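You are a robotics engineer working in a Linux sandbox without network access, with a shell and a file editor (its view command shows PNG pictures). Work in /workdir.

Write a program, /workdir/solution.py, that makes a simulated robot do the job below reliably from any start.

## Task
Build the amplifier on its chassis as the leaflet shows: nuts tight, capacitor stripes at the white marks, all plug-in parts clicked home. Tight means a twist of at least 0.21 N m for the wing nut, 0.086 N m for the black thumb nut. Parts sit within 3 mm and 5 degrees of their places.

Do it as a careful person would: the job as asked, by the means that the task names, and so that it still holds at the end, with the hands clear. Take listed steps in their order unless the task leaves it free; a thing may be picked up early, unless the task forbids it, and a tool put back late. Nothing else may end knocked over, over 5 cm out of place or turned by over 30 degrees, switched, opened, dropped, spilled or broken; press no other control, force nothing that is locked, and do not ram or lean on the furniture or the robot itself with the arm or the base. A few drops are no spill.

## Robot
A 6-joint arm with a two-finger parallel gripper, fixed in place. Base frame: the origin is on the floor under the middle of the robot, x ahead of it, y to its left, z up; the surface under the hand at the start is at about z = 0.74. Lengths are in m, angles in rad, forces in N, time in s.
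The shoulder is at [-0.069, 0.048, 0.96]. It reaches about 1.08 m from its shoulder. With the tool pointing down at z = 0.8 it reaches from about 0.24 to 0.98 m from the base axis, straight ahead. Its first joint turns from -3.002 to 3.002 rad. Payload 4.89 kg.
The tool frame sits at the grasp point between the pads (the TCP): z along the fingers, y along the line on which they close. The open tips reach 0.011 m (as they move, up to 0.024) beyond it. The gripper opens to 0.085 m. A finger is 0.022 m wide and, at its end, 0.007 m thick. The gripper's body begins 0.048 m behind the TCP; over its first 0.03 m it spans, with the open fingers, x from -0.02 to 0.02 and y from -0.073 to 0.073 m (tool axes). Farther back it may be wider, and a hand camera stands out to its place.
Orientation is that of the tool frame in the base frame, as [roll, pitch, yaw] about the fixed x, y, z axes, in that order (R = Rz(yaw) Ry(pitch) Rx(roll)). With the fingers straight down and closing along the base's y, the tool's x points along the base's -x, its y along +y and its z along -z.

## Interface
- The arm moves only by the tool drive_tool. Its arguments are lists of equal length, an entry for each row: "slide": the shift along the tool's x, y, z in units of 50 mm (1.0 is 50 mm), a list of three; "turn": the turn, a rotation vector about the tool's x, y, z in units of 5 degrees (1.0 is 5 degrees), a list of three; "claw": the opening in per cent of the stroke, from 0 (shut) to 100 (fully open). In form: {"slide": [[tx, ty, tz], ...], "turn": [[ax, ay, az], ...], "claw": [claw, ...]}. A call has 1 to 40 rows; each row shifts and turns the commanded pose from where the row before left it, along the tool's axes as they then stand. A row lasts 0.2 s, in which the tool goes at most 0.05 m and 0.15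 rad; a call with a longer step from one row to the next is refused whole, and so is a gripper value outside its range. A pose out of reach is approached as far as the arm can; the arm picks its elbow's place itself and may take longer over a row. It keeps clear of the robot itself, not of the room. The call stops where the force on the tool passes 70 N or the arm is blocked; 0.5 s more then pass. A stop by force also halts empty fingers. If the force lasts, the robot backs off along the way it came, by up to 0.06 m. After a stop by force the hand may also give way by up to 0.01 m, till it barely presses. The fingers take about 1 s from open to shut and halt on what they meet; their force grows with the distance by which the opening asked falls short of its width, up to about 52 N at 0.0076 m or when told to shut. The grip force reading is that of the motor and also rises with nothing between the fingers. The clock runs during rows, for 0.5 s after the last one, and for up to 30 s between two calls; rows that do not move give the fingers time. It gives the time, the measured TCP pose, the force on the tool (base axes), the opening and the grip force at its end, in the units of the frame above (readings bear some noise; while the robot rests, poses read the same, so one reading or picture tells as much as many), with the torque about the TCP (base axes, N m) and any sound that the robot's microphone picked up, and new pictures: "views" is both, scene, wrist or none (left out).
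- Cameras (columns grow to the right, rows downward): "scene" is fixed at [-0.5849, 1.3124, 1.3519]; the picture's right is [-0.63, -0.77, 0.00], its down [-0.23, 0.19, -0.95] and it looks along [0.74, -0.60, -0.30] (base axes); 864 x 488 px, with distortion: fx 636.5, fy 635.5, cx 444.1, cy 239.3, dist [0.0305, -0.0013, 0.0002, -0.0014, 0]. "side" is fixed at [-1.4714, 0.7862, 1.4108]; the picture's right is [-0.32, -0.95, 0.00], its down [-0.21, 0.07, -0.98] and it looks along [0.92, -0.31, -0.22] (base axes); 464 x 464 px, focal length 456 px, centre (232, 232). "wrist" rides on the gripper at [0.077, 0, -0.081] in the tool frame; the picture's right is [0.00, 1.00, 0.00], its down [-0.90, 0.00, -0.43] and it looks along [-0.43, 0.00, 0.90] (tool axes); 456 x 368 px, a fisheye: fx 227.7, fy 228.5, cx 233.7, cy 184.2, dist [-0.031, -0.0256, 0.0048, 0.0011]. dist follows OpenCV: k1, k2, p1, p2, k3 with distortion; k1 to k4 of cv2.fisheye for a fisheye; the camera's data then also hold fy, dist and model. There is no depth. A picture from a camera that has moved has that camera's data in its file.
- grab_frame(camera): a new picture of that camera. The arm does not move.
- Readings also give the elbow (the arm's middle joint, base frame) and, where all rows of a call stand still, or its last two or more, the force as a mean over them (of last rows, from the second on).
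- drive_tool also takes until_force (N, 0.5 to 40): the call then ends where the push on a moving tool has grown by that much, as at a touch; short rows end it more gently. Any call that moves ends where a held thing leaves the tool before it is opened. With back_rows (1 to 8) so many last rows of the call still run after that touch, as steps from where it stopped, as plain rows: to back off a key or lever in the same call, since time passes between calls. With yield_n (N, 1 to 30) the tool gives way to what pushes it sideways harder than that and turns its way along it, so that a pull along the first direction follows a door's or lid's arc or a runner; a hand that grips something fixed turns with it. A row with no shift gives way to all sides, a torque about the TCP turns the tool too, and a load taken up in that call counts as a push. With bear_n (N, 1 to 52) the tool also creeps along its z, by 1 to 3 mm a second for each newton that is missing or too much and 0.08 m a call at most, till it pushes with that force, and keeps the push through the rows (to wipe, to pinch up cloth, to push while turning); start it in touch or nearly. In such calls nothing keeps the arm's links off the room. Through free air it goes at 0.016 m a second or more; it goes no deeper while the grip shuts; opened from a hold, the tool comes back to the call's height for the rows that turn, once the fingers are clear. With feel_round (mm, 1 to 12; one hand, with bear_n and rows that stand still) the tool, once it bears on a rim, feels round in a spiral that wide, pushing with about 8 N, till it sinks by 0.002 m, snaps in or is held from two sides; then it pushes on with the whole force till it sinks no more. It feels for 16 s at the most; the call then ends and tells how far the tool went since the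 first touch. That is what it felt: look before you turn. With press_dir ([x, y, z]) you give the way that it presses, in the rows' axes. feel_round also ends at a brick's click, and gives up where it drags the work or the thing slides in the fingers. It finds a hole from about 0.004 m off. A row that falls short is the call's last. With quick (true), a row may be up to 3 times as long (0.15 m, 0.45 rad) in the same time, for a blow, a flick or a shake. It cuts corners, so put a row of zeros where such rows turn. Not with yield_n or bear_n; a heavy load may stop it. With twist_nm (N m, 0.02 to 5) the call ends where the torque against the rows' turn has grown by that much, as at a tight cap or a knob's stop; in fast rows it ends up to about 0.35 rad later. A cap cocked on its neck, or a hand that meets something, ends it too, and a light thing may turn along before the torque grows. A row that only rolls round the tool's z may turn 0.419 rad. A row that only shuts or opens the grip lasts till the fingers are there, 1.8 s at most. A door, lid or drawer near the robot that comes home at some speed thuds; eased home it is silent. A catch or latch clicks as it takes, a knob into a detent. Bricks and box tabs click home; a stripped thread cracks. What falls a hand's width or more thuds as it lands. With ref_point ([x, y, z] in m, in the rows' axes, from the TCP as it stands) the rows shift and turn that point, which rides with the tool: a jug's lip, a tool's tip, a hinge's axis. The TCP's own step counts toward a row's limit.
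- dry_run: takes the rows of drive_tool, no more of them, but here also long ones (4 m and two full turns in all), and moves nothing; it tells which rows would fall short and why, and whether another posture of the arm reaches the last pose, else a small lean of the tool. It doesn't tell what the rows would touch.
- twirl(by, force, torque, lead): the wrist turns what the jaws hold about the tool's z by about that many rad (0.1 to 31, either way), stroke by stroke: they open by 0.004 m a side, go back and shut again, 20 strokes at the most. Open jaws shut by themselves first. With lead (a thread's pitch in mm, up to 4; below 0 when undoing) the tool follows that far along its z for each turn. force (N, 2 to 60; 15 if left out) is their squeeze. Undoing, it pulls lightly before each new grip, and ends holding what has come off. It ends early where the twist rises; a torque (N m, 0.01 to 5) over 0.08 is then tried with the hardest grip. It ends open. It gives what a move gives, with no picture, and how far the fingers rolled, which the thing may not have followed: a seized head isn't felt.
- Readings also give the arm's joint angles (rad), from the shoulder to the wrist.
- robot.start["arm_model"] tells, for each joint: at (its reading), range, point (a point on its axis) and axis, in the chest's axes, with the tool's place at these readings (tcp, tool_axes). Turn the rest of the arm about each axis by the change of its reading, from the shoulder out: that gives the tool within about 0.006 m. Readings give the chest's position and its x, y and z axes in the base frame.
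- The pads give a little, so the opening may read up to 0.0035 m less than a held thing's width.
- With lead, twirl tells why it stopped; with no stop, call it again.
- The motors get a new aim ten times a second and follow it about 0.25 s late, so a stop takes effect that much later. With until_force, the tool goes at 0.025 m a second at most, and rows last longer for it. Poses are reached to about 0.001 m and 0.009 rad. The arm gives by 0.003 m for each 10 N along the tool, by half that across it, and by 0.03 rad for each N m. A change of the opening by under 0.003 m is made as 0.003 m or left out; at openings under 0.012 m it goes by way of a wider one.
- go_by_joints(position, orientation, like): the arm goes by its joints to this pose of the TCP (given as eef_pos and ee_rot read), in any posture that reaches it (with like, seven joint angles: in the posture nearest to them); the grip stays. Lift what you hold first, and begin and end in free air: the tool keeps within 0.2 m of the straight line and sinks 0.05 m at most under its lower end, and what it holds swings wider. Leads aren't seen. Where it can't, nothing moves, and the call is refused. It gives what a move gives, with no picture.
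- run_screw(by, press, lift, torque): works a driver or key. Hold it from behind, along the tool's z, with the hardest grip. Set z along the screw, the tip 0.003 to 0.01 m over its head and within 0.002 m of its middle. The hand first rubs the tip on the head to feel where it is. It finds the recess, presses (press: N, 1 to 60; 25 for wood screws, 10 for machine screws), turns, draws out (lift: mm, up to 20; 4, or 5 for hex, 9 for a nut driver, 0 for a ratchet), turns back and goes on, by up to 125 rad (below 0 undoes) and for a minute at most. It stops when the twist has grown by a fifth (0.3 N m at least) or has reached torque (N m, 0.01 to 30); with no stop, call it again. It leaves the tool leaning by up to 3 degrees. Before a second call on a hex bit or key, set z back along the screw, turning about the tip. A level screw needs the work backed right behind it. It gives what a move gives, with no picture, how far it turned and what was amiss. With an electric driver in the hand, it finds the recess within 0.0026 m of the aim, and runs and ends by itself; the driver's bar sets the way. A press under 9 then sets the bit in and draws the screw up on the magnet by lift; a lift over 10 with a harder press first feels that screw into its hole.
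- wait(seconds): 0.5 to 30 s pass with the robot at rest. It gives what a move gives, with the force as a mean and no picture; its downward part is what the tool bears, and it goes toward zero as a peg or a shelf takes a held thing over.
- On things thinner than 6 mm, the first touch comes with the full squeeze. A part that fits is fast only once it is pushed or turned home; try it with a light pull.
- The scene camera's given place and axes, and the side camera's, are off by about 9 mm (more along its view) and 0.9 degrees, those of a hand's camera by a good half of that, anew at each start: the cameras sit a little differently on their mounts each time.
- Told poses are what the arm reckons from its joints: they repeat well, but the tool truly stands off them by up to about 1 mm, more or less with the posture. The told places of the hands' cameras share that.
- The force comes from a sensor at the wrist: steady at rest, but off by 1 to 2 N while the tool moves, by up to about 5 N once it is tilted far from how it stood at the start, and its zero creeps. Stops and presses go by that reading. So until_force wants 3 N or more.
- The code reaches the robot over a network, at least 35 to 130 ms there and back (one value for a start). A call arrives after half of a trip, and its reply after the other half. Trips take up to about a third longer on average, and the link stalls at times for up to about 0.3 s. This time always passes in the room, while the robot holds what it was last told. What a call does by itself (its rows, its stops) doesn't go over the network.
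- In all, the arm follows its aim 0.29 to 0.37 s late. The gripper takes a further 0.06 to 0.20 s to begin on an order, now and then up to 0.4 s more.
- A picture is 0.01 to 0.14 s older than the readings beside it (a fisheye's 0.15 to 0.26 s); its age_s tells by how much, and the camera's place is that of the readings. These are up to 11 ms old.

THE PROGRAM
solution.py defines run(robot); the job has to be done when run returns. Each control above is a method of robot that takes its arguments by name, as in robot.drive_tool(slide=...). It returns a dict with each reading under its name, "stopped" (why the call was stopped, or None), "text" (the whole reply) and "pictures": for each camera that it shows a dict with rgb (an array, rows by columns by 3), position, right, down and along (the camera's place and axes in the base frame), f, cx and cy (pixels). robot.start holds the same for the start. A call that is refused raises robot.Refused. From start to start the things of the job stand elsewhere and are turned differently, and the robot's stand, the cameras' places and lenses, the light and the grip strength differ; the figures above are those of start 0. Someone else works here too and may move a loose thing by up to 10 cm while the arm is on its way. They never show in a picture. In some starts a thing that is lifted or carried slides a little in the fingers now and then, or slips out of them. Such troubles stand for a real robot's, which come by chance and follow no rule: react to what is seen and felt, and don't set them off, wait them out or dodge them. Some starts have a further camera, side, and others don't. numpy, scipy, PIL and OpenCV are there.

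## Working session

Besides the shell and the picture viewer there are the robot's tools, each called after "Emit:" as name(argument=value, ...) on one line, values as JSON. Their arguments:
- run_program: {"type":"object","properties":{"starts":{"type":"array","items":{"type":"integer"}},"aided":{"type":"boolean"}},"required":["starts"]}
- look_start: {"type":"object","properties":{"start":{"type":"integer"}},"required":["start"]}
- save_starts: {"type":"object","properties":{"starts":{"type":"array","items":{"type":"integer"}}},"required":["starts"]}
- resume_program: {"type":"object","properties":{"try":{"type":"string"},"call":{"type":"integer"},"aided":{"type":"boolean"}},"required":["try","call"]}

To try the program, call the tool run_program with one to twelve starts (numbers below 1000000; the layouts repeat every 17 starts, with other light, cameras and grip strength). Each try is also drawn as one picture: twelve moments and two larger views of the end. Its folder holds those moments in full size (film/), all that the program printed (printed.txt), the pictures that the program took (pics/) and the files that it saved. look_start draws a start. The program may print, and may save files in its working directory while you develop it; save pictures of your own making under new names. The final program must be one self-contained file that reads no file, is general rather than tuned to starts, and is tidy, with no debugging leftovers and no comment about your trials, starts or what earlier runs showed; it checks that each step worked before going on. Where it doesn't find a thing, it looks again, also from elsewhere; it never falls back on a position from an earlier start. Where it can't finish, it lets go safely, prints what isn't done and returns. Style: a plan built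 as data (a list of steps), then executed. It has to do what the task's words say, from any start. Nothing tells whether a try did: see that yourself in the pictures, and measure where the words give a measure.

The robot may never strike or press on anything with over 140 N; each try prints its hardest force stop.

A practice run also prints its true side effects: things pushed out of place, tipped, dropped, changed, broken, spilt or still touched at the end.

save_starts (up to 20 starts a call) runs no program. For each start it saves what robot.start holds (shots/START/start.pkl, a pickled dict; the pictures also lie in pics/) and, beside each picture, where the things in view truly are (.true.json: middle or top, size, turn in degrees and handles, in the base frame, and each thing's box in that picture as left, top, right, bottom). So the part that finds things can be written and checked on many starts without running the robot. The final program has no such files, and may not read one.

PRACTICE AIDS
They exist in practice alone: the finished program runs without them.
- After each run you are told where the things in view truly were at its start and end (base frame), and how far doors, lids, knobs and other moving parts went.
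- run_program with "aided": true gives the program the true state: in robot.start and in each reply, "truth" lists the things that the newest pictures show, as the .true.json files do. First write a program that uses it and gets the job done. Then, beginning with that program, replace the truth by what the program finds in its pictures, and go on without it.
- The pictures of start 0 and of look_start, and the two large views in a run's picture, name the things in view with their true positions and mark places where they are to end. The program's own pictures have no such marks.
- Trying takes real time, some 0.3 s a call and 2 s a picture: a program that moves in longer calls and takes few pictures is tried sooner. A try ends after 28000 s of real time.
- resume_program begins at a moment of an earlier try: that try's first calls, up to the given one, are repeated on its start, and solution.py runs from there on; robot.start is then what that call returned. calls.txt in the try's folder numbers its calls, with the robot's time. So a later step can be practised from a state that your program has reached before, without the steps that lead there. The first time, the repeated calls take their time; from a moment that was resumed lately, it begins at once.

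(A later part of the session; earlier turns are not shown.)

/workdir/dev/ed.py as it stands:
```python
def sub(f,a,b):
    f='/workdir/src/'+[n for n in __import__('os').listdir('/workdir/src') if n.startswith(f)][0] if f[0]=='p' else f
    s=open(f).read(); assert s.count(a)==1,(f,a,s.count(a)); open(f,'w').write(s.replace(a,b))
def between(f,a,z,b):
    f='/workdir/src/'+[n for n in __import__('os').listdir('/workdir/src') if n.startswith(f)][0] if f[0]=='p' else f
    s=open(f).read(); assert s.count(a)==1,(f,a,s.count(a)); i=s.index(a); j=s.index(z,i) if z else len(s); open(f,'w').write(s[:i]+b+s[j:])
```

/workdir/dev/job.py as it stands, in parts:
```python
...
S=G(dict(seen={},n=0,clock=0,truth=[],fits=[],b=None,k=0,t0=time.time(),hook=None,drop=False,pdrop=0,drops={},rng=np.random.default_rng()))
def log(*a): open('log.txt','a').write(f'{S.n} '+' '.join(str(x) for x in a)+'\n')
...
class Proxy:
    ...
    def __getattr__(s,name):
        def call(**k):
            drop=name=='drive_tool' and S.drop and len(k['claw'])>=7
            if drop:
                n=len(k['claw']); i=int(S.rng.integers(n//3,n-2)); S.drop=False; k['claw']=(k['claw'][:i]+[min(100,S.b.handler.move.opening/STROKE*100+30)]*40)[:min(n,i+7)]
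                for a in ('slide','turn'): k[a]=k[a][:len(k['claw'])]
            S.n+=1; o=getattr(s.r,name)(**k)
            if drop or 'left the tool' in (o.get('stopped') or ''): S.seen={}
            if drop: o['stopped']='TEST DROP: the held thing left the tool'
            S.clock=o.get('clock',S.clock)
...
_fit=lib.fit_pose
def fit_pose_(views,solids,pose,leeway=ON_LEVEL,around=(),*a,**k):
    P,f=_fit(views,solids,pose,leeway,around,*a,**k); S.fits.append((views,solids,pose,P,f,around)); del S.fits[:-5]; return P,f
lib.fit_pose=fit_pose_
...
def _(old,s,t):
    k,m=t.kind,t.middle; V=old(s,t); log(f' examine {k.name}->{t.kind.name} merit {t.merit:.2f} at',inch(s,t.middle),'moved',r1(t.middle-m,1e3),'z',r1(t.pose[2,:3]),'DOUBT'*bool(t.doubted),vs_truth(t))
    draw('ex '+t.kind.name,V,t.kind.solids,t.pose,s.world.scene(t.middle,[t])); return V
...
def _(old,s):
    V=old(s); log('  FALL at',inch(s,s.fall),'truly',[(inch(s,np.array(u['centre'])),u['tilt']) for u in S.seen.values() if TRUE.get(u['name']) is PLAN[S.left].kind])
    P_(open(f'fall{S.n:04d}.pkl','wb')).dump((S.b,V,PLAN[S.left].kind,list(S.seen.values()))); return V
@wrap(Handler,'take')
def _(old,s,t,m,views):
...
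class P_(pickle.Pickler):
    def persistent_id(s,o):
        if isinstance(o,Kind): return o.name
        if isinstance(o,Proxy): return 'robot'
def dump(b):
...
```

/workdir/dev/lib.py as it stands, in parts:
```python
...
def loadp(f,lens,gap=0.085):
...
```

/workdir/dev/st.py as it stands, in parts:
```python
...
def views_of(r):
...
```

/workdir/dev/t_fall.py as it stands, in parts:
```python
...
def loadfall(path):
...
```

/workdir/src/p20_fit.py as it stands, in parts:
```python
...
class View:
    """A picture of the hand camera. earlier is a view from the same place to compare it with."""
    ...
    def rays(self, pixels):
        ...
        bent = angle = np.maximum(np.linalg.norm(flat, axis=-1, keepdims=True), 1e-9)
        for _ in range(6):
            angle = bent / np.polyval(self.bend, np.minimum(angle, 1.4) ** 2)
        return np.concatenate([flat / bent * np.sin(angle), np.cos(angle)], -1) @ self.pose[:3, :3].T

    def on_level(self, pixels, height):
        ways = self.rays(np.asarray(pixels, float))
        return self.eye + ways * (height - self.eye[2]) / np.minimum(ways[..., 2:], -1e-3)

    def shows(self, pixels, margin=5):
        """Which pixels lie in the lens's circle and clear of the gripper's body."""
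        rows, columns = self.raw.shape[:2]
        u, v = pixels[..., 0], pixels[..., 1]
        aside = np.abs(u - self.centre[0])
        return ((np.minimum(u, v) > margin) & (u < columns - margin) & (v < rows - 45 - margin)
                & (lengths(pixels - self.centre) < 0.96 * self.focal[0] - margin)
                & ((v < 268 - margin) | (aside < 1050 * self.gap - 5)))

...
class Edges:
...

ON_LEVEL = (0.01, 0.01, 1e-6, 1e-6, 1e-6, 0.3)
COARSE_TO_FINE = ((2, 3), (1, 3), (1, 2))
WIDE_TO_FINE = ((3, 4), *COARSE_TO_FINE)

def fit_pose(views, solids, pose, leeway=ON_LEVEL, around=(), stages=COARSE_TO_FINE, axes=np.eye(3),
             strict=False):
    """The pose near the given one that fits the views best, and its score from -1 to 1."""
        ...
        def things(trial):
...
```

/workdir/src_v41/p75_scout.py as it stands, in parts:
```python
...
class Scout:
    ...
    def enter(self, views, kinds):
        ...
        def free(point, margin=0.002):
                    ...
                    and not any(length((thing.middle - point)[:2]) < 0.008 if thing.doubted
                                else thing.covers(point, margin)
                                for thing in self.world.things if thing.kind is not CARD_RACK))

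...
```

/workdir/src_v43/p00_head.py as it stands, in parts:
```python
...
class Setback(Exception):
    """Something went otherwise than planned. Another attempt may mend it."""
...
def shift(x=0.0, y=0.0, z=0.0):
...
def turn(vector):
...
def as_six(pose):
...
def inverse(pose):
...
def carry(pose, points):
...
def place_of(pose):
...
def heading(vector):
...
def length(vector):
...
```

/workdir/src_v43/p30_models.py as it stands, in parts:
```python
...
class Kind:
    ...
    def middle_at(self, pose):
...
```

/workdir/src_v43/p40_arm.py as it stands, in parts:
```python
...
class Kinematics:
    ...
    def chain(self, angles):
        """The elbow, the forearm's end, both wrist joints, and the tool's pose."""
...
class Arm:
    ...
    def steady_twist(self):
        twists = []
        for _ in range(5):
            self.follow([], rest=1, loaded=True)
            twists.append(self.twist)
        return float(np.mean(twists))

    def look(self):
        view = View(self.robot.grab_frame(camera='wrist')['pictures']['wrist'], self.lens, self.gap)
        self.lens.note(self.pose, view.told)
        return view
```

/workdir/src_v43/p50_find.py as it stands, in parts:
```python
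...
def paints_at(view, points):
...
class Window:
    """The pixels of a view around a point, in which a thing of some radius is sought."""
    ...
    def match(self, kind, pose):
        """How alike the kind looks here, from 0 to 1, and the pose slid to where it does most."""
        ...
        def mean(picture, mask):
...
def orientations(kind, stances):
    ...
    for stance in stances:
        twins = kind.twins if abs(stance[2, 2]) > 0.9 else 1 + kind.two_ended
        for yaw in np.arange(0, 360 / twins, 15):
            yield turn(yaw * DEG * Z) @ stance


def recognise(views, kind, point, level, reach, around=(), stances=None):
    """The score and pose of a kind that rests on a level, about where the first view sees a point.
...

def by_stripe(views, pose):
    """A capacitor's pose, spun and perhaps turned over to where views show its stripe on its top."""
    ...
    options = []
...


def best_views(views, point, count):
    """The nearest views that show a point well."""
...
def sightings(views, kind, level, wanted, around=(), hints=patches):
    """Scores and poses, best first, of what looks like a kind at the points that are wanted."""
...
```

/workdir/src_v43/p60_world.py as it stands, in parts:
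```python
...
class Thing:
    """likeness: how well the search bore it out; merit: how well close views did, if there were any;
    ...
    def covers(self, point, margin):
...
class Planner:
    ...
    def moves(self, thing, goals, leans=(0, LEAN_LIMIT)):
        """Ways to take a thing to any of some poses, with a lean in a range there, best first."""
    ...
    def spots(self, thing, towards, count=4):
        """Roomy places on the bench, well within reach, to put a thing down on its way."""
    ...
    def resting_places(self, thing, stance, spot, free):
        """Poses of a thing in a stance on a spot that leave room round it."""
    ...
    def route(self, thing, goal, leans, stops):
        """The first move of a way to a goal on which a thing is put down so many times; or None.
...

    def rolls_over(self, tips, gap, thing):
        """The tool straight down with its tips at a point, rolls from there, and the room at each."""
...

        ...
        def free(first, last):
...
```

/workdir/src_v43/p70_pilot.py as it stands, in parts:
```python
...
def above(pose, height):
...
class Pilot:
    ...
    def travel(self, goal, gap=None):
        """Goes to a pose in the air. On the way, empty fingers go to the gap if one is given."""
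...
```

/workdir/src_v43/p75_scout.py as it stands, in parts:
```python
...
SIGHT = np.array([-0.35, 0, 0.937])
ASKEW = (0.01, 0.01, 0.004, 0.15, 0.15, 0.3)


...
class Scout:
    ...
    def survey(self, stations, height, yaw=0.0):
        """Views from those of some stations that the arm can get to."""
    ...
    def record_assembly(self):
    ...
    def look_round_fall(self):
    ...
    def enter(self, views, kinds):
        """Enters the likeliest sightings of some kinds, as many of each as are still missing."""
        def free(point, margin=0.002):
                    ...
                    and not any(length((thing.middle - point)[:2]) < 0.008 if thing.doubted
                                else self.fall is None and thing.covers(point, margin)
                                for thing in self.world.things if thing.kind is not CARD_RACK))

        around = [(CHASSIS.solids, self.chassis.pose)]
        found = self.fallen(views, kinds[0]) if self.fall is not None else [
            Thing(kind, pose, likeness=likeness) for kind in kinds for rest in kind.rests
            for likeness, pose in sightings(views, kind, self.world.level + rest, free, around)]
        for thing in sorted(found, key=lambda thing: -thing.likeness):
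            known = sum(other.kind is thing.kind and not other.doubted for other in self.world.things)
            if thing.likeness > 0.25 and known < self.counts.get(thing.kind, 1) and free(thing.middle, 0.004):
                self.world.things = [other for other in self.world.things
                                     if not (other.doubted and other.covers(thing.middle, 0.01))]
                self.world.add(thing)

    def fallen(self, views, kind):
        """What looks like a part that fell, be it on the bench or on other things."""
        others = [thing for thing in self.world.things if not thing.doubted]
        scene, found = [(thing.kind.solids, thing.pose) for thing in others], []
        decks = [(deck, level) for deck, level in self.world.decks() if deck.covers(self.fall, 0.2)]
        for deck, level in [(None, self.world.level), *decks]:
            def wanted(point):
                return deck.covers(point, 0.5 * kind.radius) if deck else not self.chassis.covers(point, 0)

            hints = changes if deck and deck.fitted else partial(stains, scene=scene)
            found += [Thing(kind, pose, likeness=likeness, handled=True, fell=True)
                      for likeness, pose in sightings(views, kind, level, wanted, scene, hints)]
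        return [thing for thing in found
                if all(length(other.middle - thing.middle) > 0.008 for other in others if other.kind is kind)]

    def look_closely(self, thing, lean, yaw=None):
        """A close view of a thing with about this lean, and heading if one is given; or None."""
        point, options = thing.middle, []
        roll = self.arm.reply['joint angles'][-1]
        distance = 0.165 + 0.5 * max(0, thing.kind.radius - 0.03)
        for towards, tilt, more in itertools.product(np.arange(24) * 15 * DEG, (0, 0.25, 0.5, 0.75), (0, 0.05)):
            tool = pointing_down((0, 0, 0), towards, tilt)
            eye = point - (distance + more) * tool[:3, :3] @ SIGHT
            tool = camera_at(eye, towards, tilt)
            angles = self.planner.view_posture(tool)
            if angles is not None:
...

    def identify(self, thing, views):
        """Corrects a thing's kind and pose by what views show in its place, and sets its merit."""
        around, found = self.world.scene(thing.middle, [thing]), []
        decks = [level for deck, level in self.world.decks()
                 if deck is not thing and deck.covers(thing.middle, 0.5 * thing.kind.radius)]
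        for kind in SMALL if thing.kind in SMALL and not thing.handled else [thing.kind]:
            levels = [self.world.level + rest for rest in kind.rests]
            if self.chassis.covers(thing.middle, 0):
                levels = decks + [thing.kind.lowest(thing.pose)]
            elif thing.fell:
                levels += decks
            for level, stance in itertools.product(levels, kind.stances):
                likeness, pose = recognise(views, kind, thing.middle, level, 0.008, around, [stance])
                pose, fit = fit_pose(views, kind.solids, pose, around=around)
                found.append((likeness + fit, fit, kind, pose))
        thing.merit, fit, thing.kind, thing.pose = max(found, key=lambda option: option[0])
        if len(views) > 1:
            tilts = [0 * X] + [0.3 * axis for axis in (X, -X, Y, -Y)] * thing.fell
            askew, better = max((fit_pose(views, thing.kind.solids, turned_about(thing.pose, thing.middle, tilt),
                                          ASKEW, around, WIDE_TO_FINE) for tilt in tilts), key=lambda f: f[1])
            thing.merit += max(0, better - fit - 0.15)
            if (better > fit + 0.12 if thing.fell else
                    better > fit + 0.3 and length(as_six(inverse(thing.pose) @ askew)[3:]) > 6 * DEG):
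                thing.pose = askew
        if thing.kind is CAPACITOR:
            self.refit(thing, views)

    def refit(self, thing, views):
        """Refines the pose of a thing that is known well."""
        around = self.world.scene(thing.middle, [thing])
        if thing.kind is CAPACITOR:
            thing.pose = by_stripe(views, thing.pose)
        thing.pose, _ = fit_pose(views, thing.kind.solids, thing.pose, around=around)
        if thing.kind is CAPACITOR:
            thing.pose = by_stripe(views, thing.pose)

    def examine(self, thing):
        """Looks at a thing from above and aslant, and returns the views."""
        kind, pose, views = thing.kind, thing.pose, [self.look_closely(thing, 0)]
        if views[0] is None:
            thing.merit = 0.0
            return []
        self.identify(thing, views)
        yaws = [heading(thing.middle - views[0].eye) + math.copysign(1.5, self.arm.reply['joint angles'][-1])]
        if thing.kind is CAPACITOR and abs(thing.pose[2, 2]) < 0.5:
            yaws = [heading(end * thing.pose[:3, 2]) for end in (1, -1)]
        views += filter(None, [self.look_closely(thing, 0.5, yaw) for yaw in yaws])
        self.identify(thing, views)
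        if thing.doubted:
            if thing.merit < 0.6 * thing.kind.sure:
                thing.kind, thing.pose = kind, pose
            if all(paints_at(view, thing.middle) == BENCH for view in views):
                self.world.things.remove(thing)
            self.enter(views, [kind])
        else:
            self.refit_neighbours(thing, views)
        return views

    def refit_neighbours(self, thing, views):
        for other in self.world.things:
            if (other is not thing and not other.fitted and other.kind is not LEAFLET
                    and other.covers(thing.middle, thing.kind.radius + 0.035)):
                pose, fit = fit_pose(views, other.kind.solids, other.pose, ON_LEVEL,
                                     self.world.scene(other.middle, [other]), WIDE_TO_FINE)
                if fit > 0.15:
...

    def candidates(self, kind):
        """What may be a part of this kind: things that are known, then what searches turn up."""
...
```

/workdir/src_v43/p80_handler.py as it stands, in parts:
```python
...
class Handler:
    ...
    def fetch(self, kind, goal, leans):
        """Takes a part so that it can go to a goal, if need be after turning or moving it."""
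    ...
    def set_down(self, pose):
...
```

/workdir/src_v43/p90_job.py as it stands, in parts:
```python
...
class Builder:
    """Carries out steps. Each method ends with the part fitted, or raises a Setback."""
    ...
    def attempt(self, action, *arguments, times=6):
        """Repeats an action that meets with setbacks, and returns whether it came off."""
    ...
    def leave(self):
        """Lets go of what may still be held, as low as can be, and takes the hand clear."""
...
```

```bash
cd /workdir && sed -n 23,50p runs/043_start59/log.txt | cut -c1-170; sed -n 172,186p runs/043_start59/calls.txt | cut -c1-220; cat runs/04[12]*/log.txt | grep "stop:" | sed -E 's/^[0-9]+ +stop: //; s/row [0-9]+/row N/' | cut -c1-40 | sort | uniq -c
```

```text
145  examine ring transformer->ring transformer merit 1.33 at [-343.7, -203.5, 14.9] moved [-0.4, -0.6, -0.0] z [-0.0, -0.0, 1.0]  | true ansformer d[1.0, -0.9, -0.2] til
145  take cost -1.00 lean 0/0 w58 tip [0.0, 0.0, 6.0]
154    hover [-0.0, 0.1, -0.0] 0.73 last 0.73 gap 0.0566 F [-0.2, 0.3, -3.8]
155   stop: TEST DROP: the held thing left the tool [-0.8, 0.6, 0.0] 0.0846
155 !! Setback: the arm stopped: TEST DROP: the held thing left the tool.
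156 == ring transformer on the pad clock 303 real 277
164   FALL at [-117.6, 0.2, 93.9] truly [([-217.0, -52.9, 15.1], 0)]
164  enter 4 views ring transformer [(0.6, [-216.3, -53.6, 14.9])] 1s
168  examine ring transformer->ring transformer merit 1.32 at [-217.0, -52.6, 14.9] moved [0.3, 1.2, -0.0] z [-0.0, -0.0, 1.0]  | true ansformer d[0.3, 0.2, -0.2] tilt 0
168  take cost -1.00 lean 0/0 w58 tip [0.0, 0.0, 3.0]
177    hover [0.1, 0.1, -0.0] 0.74 last 0.71 gap 0.0566 F [0.0, 0.0, -3.4]
179   stop: stopped in row 11: the force on the tool changed by as much  [0.5, -0.1, -2.7] 0.0566
180   stop: stopped in row 3: the force on the tool changed by as much a [0.4, -0.2, -2.5] 0.0566
187  examine ring transformer->ring transformer merit 1.30 at [-293.6, -103.3, 14.9] moved [0.6, -0.1, -8.5] z [0.0, -0.0, 1.0]  | true ansformer d[0.2, -0.5, -0.2] tilt 
187  take cost -1.00 lean 0/0 w58 tip [0.0, 0.0, 6.0]
197 !! Setback: the ring transformer does not come up.
198 == ring transformer on the pad clock 396 real 362
206  enter 2 views ring transformer [(0.55, [-238.2, -173.0, 14.9])] 0s
206  examine ring transformer->ring transformer merit -0.73 at [-293.5, -103.2, 14.9] moved [0.0, 0.0, 0.0] z [-0.0, -0.0, 1.0] DOUBT 
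210  examine ring transformer->ring transformer merit 1.32 at [-236.9, -173.4, 14.9] moved [0.6, -1.2, -0.0] z [-0.0, -0.0, 1.0]  | true ansformer d[0.8, -0.1, -0.2] tilt
210  take cost -1.00 lean 0/0 w58 tip [0.0, 0.0, 6.0]
219    hover [0.0, 0.1, -0.0] 0.69 last 0.63 gap 0.0577 F [-0.4, 0.3, -3.9]
223   hold [-0.4, -0.5, 0.3] [-0.0, 0.1, 0.0] 0.60 [0.3, -0.4, -0.1] [-0.3, 1.7, 0.0] 0.62 | true ansformer d[0.2, -0.0, -0.2] tilt 0
224   lined up: off [-0.0, 0.4] [-3.2, 2.4, -2.1]
224   base [-0.2, -0.4, 0.0] 0.48
248   sink 23.0:-0 20.8:0 18.4:0 16.8:0 14.5:0 12.8:0 10.8:0 8.7:0 6.6:0 4.6:0 2.3:0 0.7:0 -0.1:3 -0.1:8 F [-1.1, -0.7, 4.8]
253 == clamp disc on the transformer clock 485 real 433
261  examine clamp disc->clamp disc merit 1.04 at [-280.4, 109.2, 22.0] moved [-0.3, 0.1, -0.0] z [-0.0, 0.0, 1.0]  | true lamp disc d[0.4, -0.7, -0.1] tilt 0
172 345.4 s drive_tool
173 346.9 s drive_tool
174 349.0 s drive_tool
175 350.3 s drive_tool
176 352.2 s drive_tool
177 353.9 s drive_tool
178 356.0 s drive_tool
179 358.9 s drive_tool
180 360.0 s drive_tool
181 361.4 s drive_tool
182 362.4 s drive_tool
183 364.0 s drive_tool
184 365.6 s drive_tool
185 365.7 s grab_frame
186 370.5 s drive_tool
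      3 stopped in row N: it sank and bears agai
      1 stopped in row N: the force on the tool 
      7 stopped in row N: the held thing left th
```

```bash
cd /workdir/dev && python - <<'E'
from ed import *
sub('p50','''        twins = kind.twins if abs(stance[2, 2]) > 0.9 else 1 + kind.two_ended
        for yaw in np.arange(0, 360 / twins, 15):
            yield turn(yaw * DEG * Z) @ stance
''','''        upright, level = abs(stance[2, 2]) > 0.99, abs(stance[2, 2]) < 0.01
        for yaw in np.arange(0, 360 / (kind.twins if upright else 1 + (level and kind.two_ended)), 15):
            yield turn(yaw * DEG * Z) @ stance


def tumbled(kind):
    """Stances all round, for a part that may lean on something."""
    for tilt, count in zip(range(0, 91 if kind.two_ended else 181, 30), (1, 8, 12, 12, 12, 8, 1)):
        for spin in np.arange(0, 360 / kind.twins, 360 / count):
            yield turn(tilt * DEG * Y) @ turn(spin * DEG * Z)
''')
sub('p50','''def by_stripe(views, pose):''','''def borne_out(views, kind, pose, leeway, around):
    """The pose near a guess that fits best, and its merit where false looks are likely."""
    pose, fit = fit_pose(views, kind.solids, pose, leeway, around, WIDE_TO_FINE, strict=True)
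    windows = [Window(view, kind.middle_at(pose), kind.radius, MM, around) for view in views]
    return fit + np.mean([window.match(kind, pose)[0] for window in windows]), pose


def by_stripe(views, pose):''')
between('p75','''        around = [(CHASSIS.solids, self.chassis.pose)]
''','''    def look_closely(''','''        around = [(CHASSIS.solids, self.chassis.pose)]
        found = [Thing(kind, pose, likeness=likeness) for kind in kinds for rest in kind.rests
                 for likeness, pose in sightings(views, kind, self.world.level + rest, free, around)]
        for thing in sorted(found, key=lambda thing: -thing.likeness):
            known = sum(other.kind is thing.kind and not other.doubted for other in self.world.things)
            if thing.likeness > 0.25 and known < self.counts.get(thing.kind, 1) and free(thing.middle, 0.004):
                self.world.things = [other for other in self.world.things
                                     if not (other.doubted and other.covers(thing.middle, 0.01))]
                self.world.add(thing)

    def suspects(self, views, kind):
        """What looks like a part that fell, be it on the bench or on other things; best first."""
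        others = [thing for thing in self.world.things if not thing.doubted]
        scene, found = [(thing.kind.solids, thing.pose) for thing in others], []
        decks = [(deck, level) for deck, level in self.world.decks() if deck.covers(self.fall, 0.2)]
        for deck, level in [(None, self.world.level), *decks]:
            def wanted(point):
                if deck:
                    return deck.covers(point, 0.5 * kind.radius)
                return self.world.relief.at(self.world.relief.bench, point) and not self.chassis.covers(point, 0)

            changed = bool(deck and deck.fitted and any(view.earlier for view in views))
            hints = changes if changed else partial(stains, scene=scene)
            for _, pose in sightings(views, kind, level, wanted, scene, hints)[:8]:
                judges = best_views(views, kind.middle_at(pose), 3)
                if judges:
                    merit, _ = borne_out(judges, kind, pose, ASKEW, scene)
                    likeness = merit + 0.5 * changed - length((place_of(pose) - self.fall)[:2])
                    found.append(Thing(kind, pose, likeness=likeness, handled=True, fell=True))
        seen = [other for other in others if other.kind is kind]
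        for thing in sorted(found, key=lambda thing: -thing.likeness):
            if all(length((other.middle - thing.middle)[:2]) > 0.6 * kind.radius for other in seen):
                seen.append(thing)
                yield thing

''')
sub('p75','''                                else self.fall is None and thing.covers(point, margin)
''','''                                else thing.covers(point, margin)
''')
between('p75','    def identify(self, thing, views):','    def refit(self, thing, views):','''    def identify(self, thing, views):
        """Corrects a thing's kind and pose by what views show in its place, and sets its merit."""
        around, found = self.world.scene(thing.middle, [thing]), []
        for kind in SMALL if thing.kind in SMALL and not thing.handled else [thing.kind]:
            for rest, stance in itertools.product(kind.rests, kind.stances):
                likeness, pose = recognise(views, kind, thing.middle, self.world.level + rest, 0.008, around, [stance])
                pose, fit = fit_pose(views, kind.solids, pose, around=around)
                found.append((likeness + fit, fit, kind, pose))
        thing.merit, fit, thing.kind, thing.pose = max(found, key=lambda option: option[0])
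        if len(views) > 1:
            askew, better = fit_pose(views, thing.kind.solids, thing.pose, ASKEW, around, WIDE_TO_FINE)
            thing.merit += max(0, better - fit - 0.15)
            if better > fit + 0.3 and length(as_six(inverse(thing.pose) @ askew)[3:]) > 6 * DEG:
                thing.pose = askew

    def locate(self, thing, views):
        """Finds how a fallen part lies, be it on or against something else, and sets its merit."""
        kind, point, found = thing.kind, thing.middle, []
        around = self.world.scene(point, [thing])
        levels = [level for deck, level in self.world.decks()
                  if deck is not thing and deck.covers(point, kind.radius)]
        if not self.chassis.covers(point, -kind.radius):
            levels.append(self.world.level)
        for stances in (kind.stances, tumbled(kind))[:len(views)]:
            guesses = [recognise(views, kind, point, level, 0.006 + 0.3 * kind.radius, around, [stance])
                       for stance, level in itertools.product(stances, levels)]
            for _, guess in sorted(guesses, key=lambda guess: -guess[0])[:10]:
                if stances is kind.stances:
                    found.append(borne_out(views, kind, guess, ON_LEVEL, around))
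                if len(views) > 1:
                    merit, pose = borne_out(views, kind, guess, ASKEW, around)
                    found.append((merit - 0.15, pose))
            thing.merit, thing.pose = max(found, key=lambda option: option[0])
            if thing.merit > kind.sure + 0.45:
                break

''')
between('p75','    def examine(self, thing):','    def refit_neighbours(','''    def examine(self, thing):
        """Looks at a thing from above and aslant, and returns the views."""
        kind, pose, views = thing.kind, thing.pose, [self.look_closely(thing, 0)]
        if views[0] is None:
            thing.merit = 0.0
            return []
        judge = self.locate if thing.fell else self.identify
        judge(thing, views)
        yaws = [heading(thing.middle - views[0].eye) + math.copysign(1.5, self.arm.reply['joint angles'][-1])]
        if thing.kind is CAPACITOR and abs(thing.pose[2, 2]) < 0.5:
            yaws = [heading(end * thing.pose[:3, 2]) for end in (1, -1)]
        elif thing.fell:
            yaws.append(yaws[0] + math.pi)
        views += filter(None, [self.look_closely(thing, 0.5, yaw) for yaw in yaws])
        judge(thing, views)
        if thing.kind is CAPACITOR:
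            self.refit(thing, views)
        if not thing.doubted:
            self.refit_neighbours(thing, views)
        elif not thing.fell:
            if thing.merit < 0.6 * thing.kind.sure:
                thing.kind, thing.pose = kind, pose
            if all(paints_at(view, thing.middle) == BENCH for view in views):
                self.world.things.remove(thing)
            self.enter(views, [kind])
        return views

''')
between('p75','    def candidates(self, kind):',None,'''    def searches(self):
        """Sets of views, ever more thorough."""
        if self.fall is not None:
            yield self.look_round_fall()
        yield self.survey(SURVEY, 0.3, 0.5)
        yield self.survey(SWEEP, 0.22)

    def candidates(self, kind):
        """What may be a part of this kind: things that are known, then what searches turn up."""
        def known(wanted):
            while things := [thing for thing in self.world.things if not thing.fitted and wanted(thing)]:
                yield max(things, key=lambda thing: thing.likeness)

        def own(thing):
            return thing.kind is kind and not thing.doubted

        def mistakable(thing):
            return kind in SMALL and thing.kind in SMALL and thing.merit is None

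        yield from itertools.islice(known(own), 6)
        for views in self.searches():
            for _ in range(2):
                self.enter(views, [kind])
                yield from itertools.islice(known(own), 2)
            yield from known(mistakable)

    def fallen_candidates(self, kind):
        """What may be the part that fell. Each is in the world only while it is under examination."""
        known = [thing for thing in self.world.things if thing.fell]
        found = (thing for views in self.searches() for thing in itertools.islice(self.suspects(views, kind), 3))
        for thing in itertools.chain(known, found):
            self.world.things = [other for other in self.world.things if not other.fell] + [thing]
            yield thing

    def find(self, kind):
        """A loose part of this kind that close views bear out, and those views."""
        nearly = []
        for thing in self.candidates(kind) if self.fall is None else self.fallen_candidates(kind):
            views = self.examine(thing)
            if thing.kind is kind and not thing.doubted:
                return thing, views
            if thing.kind is kind:
                nearly.append(thing)
        for thing in sorted(nearly, key=lambda thing: -thing.merit)[:1]:
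            self.world.things = [other for other in self.world.things if other is not thing and not other.fell]
            self.world.things.append(thing)
            views = self.examine(thing)
            if thing.kind is kind and thing.merit > 0.6 * kind.sure:
                return thing, views
        raise Setback(f'no {kind.name} is to be seen')
''')
sub('p75','''ASKEW = (0.01, 0.01, 0.004, 0.15, 0.15, 0.3)
''','')
sub('p20','''ON_LEVEL = (0.01, 0.01, 1e-6, 1e-6, 1e-6, 0.3)
''','''ON_LEVEL = (0.01, 0.01, 1e-6, 1e-6, 1e-6, 0.3)
ASKEW = (0.01, 0.01, 0.004, 0.15, 0.15, 0.3)
''')
E
cat > t_pres.py <<'E'
from t_fall import *
for path in ['043_start59/fall0281','043_start59/fall0062','043_start58/fall0062','043_start59/fall0164']:
    b,V,kind,truth=loadfall(f'../runs/{path}.pkl'); sc=b.scout; C=inverse(sc.chassis.pose)
    T=[u for u in truth if TRUE.get(u['name']) is kind]; print(path,[(np.round(carry(C,u['centre'])*1e3),u['tilt']) for u in T]); t0=time.time()
    L=list(sc.suspects(V,kind))[:3]; print(f'{time.time()-t0:.1f}s',[(np.round(carry(C,t.middle)*1e3),round(t.likeness,2)) for t in L])
    F,lens=views_of('../runs/'+path[:12]); n=int(path[-4:]); W=[loadp(F[k][0],b.arm.lens,F[k][1]) for k in sorted(F) if k>n][:2]
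    t=L[0]; t0=time.time()
    for k in (1,2):
        sc.locate(t,W[:k]); print('  ',k,np.round(carry(C,t.middle)*1e3),f'tilt {math.acos(abs(t.pose[2,2]))/DEG:.0f} merit {t.merit:.2f} {time.time()-t0:.1f}s')
E
python t_pres.py
```

```text
043_start59/fall0281 [(array([-109.,  -55.,   10.]), 0)]
2.1s [(array([-108.,  -55.,   10.]), np.float64(1.71)), (array([-158.,  -48.,    2.]), np.float64(0.67)), (array([  4., -67.,   2.]), np.float64(0.39))]
   1 [-107.  -55.   10.] tilt 0 merit 1.35 0.0s
   2 [-107.  -55.   10.] tilt 0 merit 1.03 0.2s
043_start59/fall0062 [(array([-154.,   10.,   18.]), 18)]
1.8s [(array([-157.,   13.,   10.]), np.float64(1.83)), (array([-128.,   76.,    2.]), np.float64(0.38)), (array([-187.,   20.,    2.]), np.float64(0.35))]
   1 [-154.   12.   10.] tilt 0 merit 0.74 0.1s
   2 [-153.   10.   18.] tilt 18 merit 0.96 1.2s
043_start58/fall0062 [(array([-132.,   -0.,   33.]), 65)]
2.3s [(array([-134.,    5.,   10.]), np.float64(0.64)), (array([-160.,    9.,   10.]), np.float64(0.08)), (array([ 66., 267.,   2.]), np.float64(0.0))]
   1 [-123.    1.    2.] tilt 0 merit 0.56 0.1s
   2 [-131.    0.   33.] tilt 63 merit 0.93 0.7s
043_start59/fall0164 [(array([-217.,  -53.,   15.]), 0)]
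1.3s [(array([-199.,  -53.,   23.]), np.float64(1.59))]
   1 [-217.  -53.   15.] tilt 0 merit 1.38 0.0s
   2 [-217.  -53.   15.] tilt 0 merit 1.31 0.1s
```

```bash
cd /workdir/dev && python - <<'E'
from ed import *
sub('p80','''        for _ in range(5):
            thing, views = self.scout.find(kind)
            for stops in range(thing.fell, 3):
                if move := self.planner.route(thing, goal, leans, stops):
                    break
            else:
                raise Setback(f'there is no room to grip the {kind.name}')
            self.take(thing, move, views)
            if not stops:
                return
            self.set_down(move.goal)
''','''        for _ in range(6):
            thing, views = self.scout.find(kind)
            for stops in range(thing.fell, 3):
                if move := self.planner.route(thing, goal, leans, stops):
                    break
            anyhow = move is None
            move = move or self.planner.way_out(thing)
            if move is None:
                raise Setback(f'there is no room to grip the {kind.name}')
            self.take(thing, move, views)
            if not stops:
                return
            self.set_down(move.goal)
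            if anyhow:
                thing.fell, self.scout.fall = True, thing.middle
''')
sub('p60','''    def rolls_over(self, tips, gap, thing):''','''    def way_out(self, thing):
        """A move that takes a thing to a roomy spot just as it lies, to settle there; or None."""
        stance = shift(*-place_of(thing.pose)) @ thing.pose
        for spot, free in self.spots(thing, thing.middle):
            for move in self.moves(thing, self.resting_places(thing, stance, spot, free)):
                return move
        return None

    def rolls_over(self, tips, gap, thing):''')
sub('/workdir/dev/job.py',"i=int(S.rng.integers(n//3,n-2))","i=int(S.rng.integers(0,max(1,n-5)))")
sub('/workdir/dev/job.py',"def fit_pose_(views,solids,pose,leeway=ON_LEVEL,around=(),*a,**k):","def fit_pose_(views,solids,pose,leeway=ON_LEVEL,around=(),*a,**k):\n    if k.get('strict'): return _fit(views,solids,pose,leeway,around,*a,**k)")
sub('/workdir/dev/job.py',"""    k,m=t.kind,t.middle; V=old(s,t); log(""","""    k,m,p0=t.kind,t.middle,t.pose; V=old(s,t)
    if t.fell: P_(open(f'ex{S.n:04d}.pkl','wb')).dump((S.b,V,t,p0,list(S.truth)))
    log(""")
sub('/workdir/dev/job.py',"""PLAN[S.left].kind,list(S.seen.values()))); return V""","""PLAN[S.left].kind,list(S.seen.values()))); return V
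View.__getstate__=lambda s:{**s.__dict__,'images':{},'paints':None}""")
E
cat > drops.py <<'E'
from job import *
def run(robot,order=None):
    proxy=Proxy(robot); S.b=b=Builder(proxy,PLAN)
    if not b.attempt(b.scout.take_stock,times=2): return
    C=b.scout.chassis.pose; bases={CHASSIS:C,BOARD:C@PLAN[4].seat}; bases[CONTROL]=bases[BOARD]@PLAN[15].seat
    res=[]
    for i in order or [*S.rng.permutation([16,18,10,15,13,11,9,7,5,3,2,1,0]),4]:
        step=PLAN[i]; S.left=int(i); S.k+=1; S.drops={}; S.pdrop=1; goal=above(bases[step.base]@step.seat,step.rest*MM); log(f'== {step.name} real {time.time()-S.t0:.0f}')
        try:
            b.scout.record_assembly()
            def first():
                if b.scout.fall is not None: return
                b.handler.fetch(step.kind,goal,(0,step.lean)); b.pilot.travel(above(b.handler.move.goal@b.pilot.hold,.06)); b.handler.set_down(b.handler.move.source)
            b.attempt(first,times=2); S.pdrop=0
            if b.scout.fall is None: res.append('-'); continue
            take=b.handler.take
            class Done(Exception): pass
            def take_(t,m,v):
                if length(t.kind.middle_at(m.goal)-t.kind.middle_at(goal))<.003: raise Done()
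                return take(t,m,v)
            b.handler.take=take_
            try: ok=b.attempt(b.handler.fetch,step.kind,goal,(0,step.lean),times=2)
            except Done: ok=True
            finally: del b.handler.take
            log('RESULT',step.kind.name,ok); res.append('+' if ok else step.kind.name)
        except Exception:
            log('CRASH',traceback.format_exc()); res.append('CRASH'); b.leave(); b.pilot.held=None
        b.scout.fall=None
        for t in b.world.things:
            t.fell=False
    builtins.print(res)
import lib as _l
_l.print=lambda *a: log('!!',*a)
E
sed -i 's/    P_(open(f.fall{S.n:04d}.pkl.,.wb.)).dump/    P_(open(f"fall{S.n:04d}.pkl","wb")).dump/' job.py
python - <<'E'
import re
s=open('/workdir/dev/job.py').read()
s=s.replace("        if isinstance(o,Proxy): return 'robot'","        if isinstance(o,Proxy) or (callable(o) and getattr(o,'__name__','')=='take_'): return 'robot'")
open('/workdir/dev/job.py','w').write(s)
E
cat > ../solution.py <<'E'
import sys; sys.path.insert(0,'/workdir/dev')
import drops
def run(robot): drops.run(robot,[16,10,15])
E
df -h /workdir | tail -1; du -sh /workdir/runs; ls -la /workdir/runs/043_start59/*.pkl | head -4
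```

```text
/dev/vda        252G  6.3G   75G   8% /
4.6G	/workdir/runs
-rw-r--r-- 1 agent agent  6418610 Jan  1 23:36 /workdir/runs/043_start59/fall0062.pkl
-rw-r--r-- 1 agent agent  6418775 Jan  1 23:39 /workdir/runs/043_start59/fall0164.pkl
-rw-r--r-- 1 agent agent  6418762 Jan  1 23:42 /workdir/runs/043_start59/fall0281.pkl
-rw-r--r-- 1 agent agent      513 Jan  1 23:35 /workdir/runs/043_start59/lens.pkl
```

Emit:
run_program(starts=[60,61], aided=true)

```text
start 60: the program ran to its end; ended at 1450 s after 520 calls; force stops 0; side effects: none; picture: runs/044_start60/film.png
truly, at the start (base frame, m): rubber pad middle [0.267, 0.622, 0.762], turned -41.0 degrees; ring transformer middle [0.368, 0.606, 0.755], turned -39.0 degrees; clamp disc middle [0.323, 0.688, 0.762], turned -41.0 degrees; green main board middle [0.858, 0.402, 0.753], turned 60.0 degrees; wing nut middle [0.424, 0.708, 0.746], turned 61.0 degrees; black thumb nut middle [0.167, 0.438, 0.748], turned -31.0 degrees; black thumb nut middle [0.235, 0.739, 0.748], turned -93.0 degrees; yellow fuse cover middle [0.475, 0.105, 0.749], turned 75.0 degrees; blue relay middle [0.127, 0.511, 0.746], turned -4.0 degrees; striped capacitor middle [0.768, 0.085, 0.752], turned 55.0 degrees; striped capacitor middle [0.754, 0.267, 0.752], turned -124.0 degrees; red amplifier card middle [0.963, 0.263, 0.747], turned -57.0 degrees; red amplifier card middle [0.528, 0.206, 0.747], turned 63.0 degrees; blue control board middle [0.437, 0.26, 0.755], turned -161.0 degrees; grey ribbed knob middle [0.725, 0.127, 0.748], turned -52.0 degrees; grey ribbed knob middle [0.819, -0.004, 0.748], turned 176.0 degrees
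truly, at the end (base frame, m): rubber pad middle [0.267, 0.622, 0.762], turned -41.0 degrees; ring transformer middle [0.368, 0.606, 0.755], turned -39.0 degrees; clamp disc middle [0.323, 0.688, 0.762], turned -41.0 degrees; green main board middle [0.858, 0.402, 0.753], turned 60.0 degrees; wing nut middle [0.424, 0.708, 0.746], turned 61.0 degrees; black thumb nut middle [0.167, 0.438, 0.748], turned -31.0 degrees; black thumb nut middle [0.235, 0.739, 0.748], turned -93.0 degrees; yellow fuse cover middle [0.37, 0.356, 0.749], turned 120.0 degrees; blue relay middle [0.127, 0.511, 0.746], turned -4.0 degrees; striped capacitor middle [0.768, 0.085, 0.752], turned 55.0 degrees; striped capacitor middle [0.754, 0.267, 0.752], turned -124.0 degrees; red amplifier card middle [0.963, 0.263, 0.747], turned -57.0 degrees; red amplifier card middle [0.528, 0.206, 0.747], turned 63.0 degrees; blue control board middle [0.436, 0.268, 0.755], turned 31.0 degrees; grey ribbed knob middle [0.611, 0.15, 0.747], turned -98.0 degrees; orange ribbed knob middle [0.69, 0.161, 0.748], turned -59.0 degrees
['grey knob', '+', '+']

start 61: the program ran to its end; ended at 961 s after 411 calls; force stops 0; side effects: none; picture: runs/044_start61/film.png
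truly, at the start (base frame, m): rubber pad middle [0.111, 0.675, 0.762], turned -41.0 degrees; ring transformer middle [0.252, 0.64, 0.755], turned -37.0 degrees; clamp disc middle [0.168, 0.739, 0.762], turned -41.0 degrees; green main board middle [0.836, 0.477, 0.753], turned -37.0 degrees; wing nut middle [0.449, 0.685, 0.746], turned -109.0 degrees; black thumb nut middle [0.229, 0.507, 0.748], turned -153.0 degrees; black thumb nut middle [-0.009, 0.621, 0.748], turned 144.0 degrees; yellow fuse cover middle [0.804, 0.228, 0.749], turned -153.0 degrees; blue relay middle [0.131, 0.87, 0.746], turned -165.0 degrees; striped capacitor middle [0.713, 0.182, 0.752], turned 77.0 degrees; striped capacitor middle [0.651, 0.435, 0.752], turned 32.0 degrees; red amplifier card middle [0.503, 0.201, 0.747], turned -33.0 degrees; red amplifier card middle [0.463, 0.253, 0.747], turned 83.0 degrees; blue control board middle [0.616, 0.362, 0.755], turned 92.0 degrees; grey ribbed knob middle [0.688, 0.132, 0.748], turned -33.0 degrees; orange ribbed knob middle [0.52, 0.127, 0.748], turned 114.0 degrees
truly, at the end (base frame, m): rubber pad middle [0.111, 0.675, 0.762], turned -41.0 degrees; ring transformer middle [0.252, 0.64, 0.755], turned -37.0 degrees; clamp disc middle [0.168, 0.739, 0.762], turned -41.0 degrees; green main board middle [0.836, 0.477, 0.753], turned -37.0 degrees; wing nut middle [0.449, 0.685, 0.746], turned -109.0 degrees; black thumb nut middle [0.229, 0.507, 0.748], turned -153.0 degrees; black thumb nut middle [-0.009, 0.621, 0.748], turned 144.0 degrees; white ceramic fuse middle [0.739, 0.264, 0.753], turned -38.0 degrees; white ceramic fuse middle [0.759, 0.289, 0.753], turned -38.0 degrees; yellow fuse cover middle [0.603, 0.074,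 0.749], turned -180.0 degrees; blue relay middle [0.131, 0.87, 0.746], turned -165.0 degrees; striped capacitor middle [0.713, 0.182, 0.752], turned 77.0 degrees; striped capacitor middle [0.651, 0.435, 0.752], turned 32.0 degrees; red amplifier card middle [0.503, 0.201, 0.747], turned -33.0 degrees; red amplifier card middle [0.463, 0.253, 0.747], turned 83.0 degrees; blue control board middle [0.627, 0.351, 0.751], turned 110.0 degrees
['+', '+', 'control board']
```

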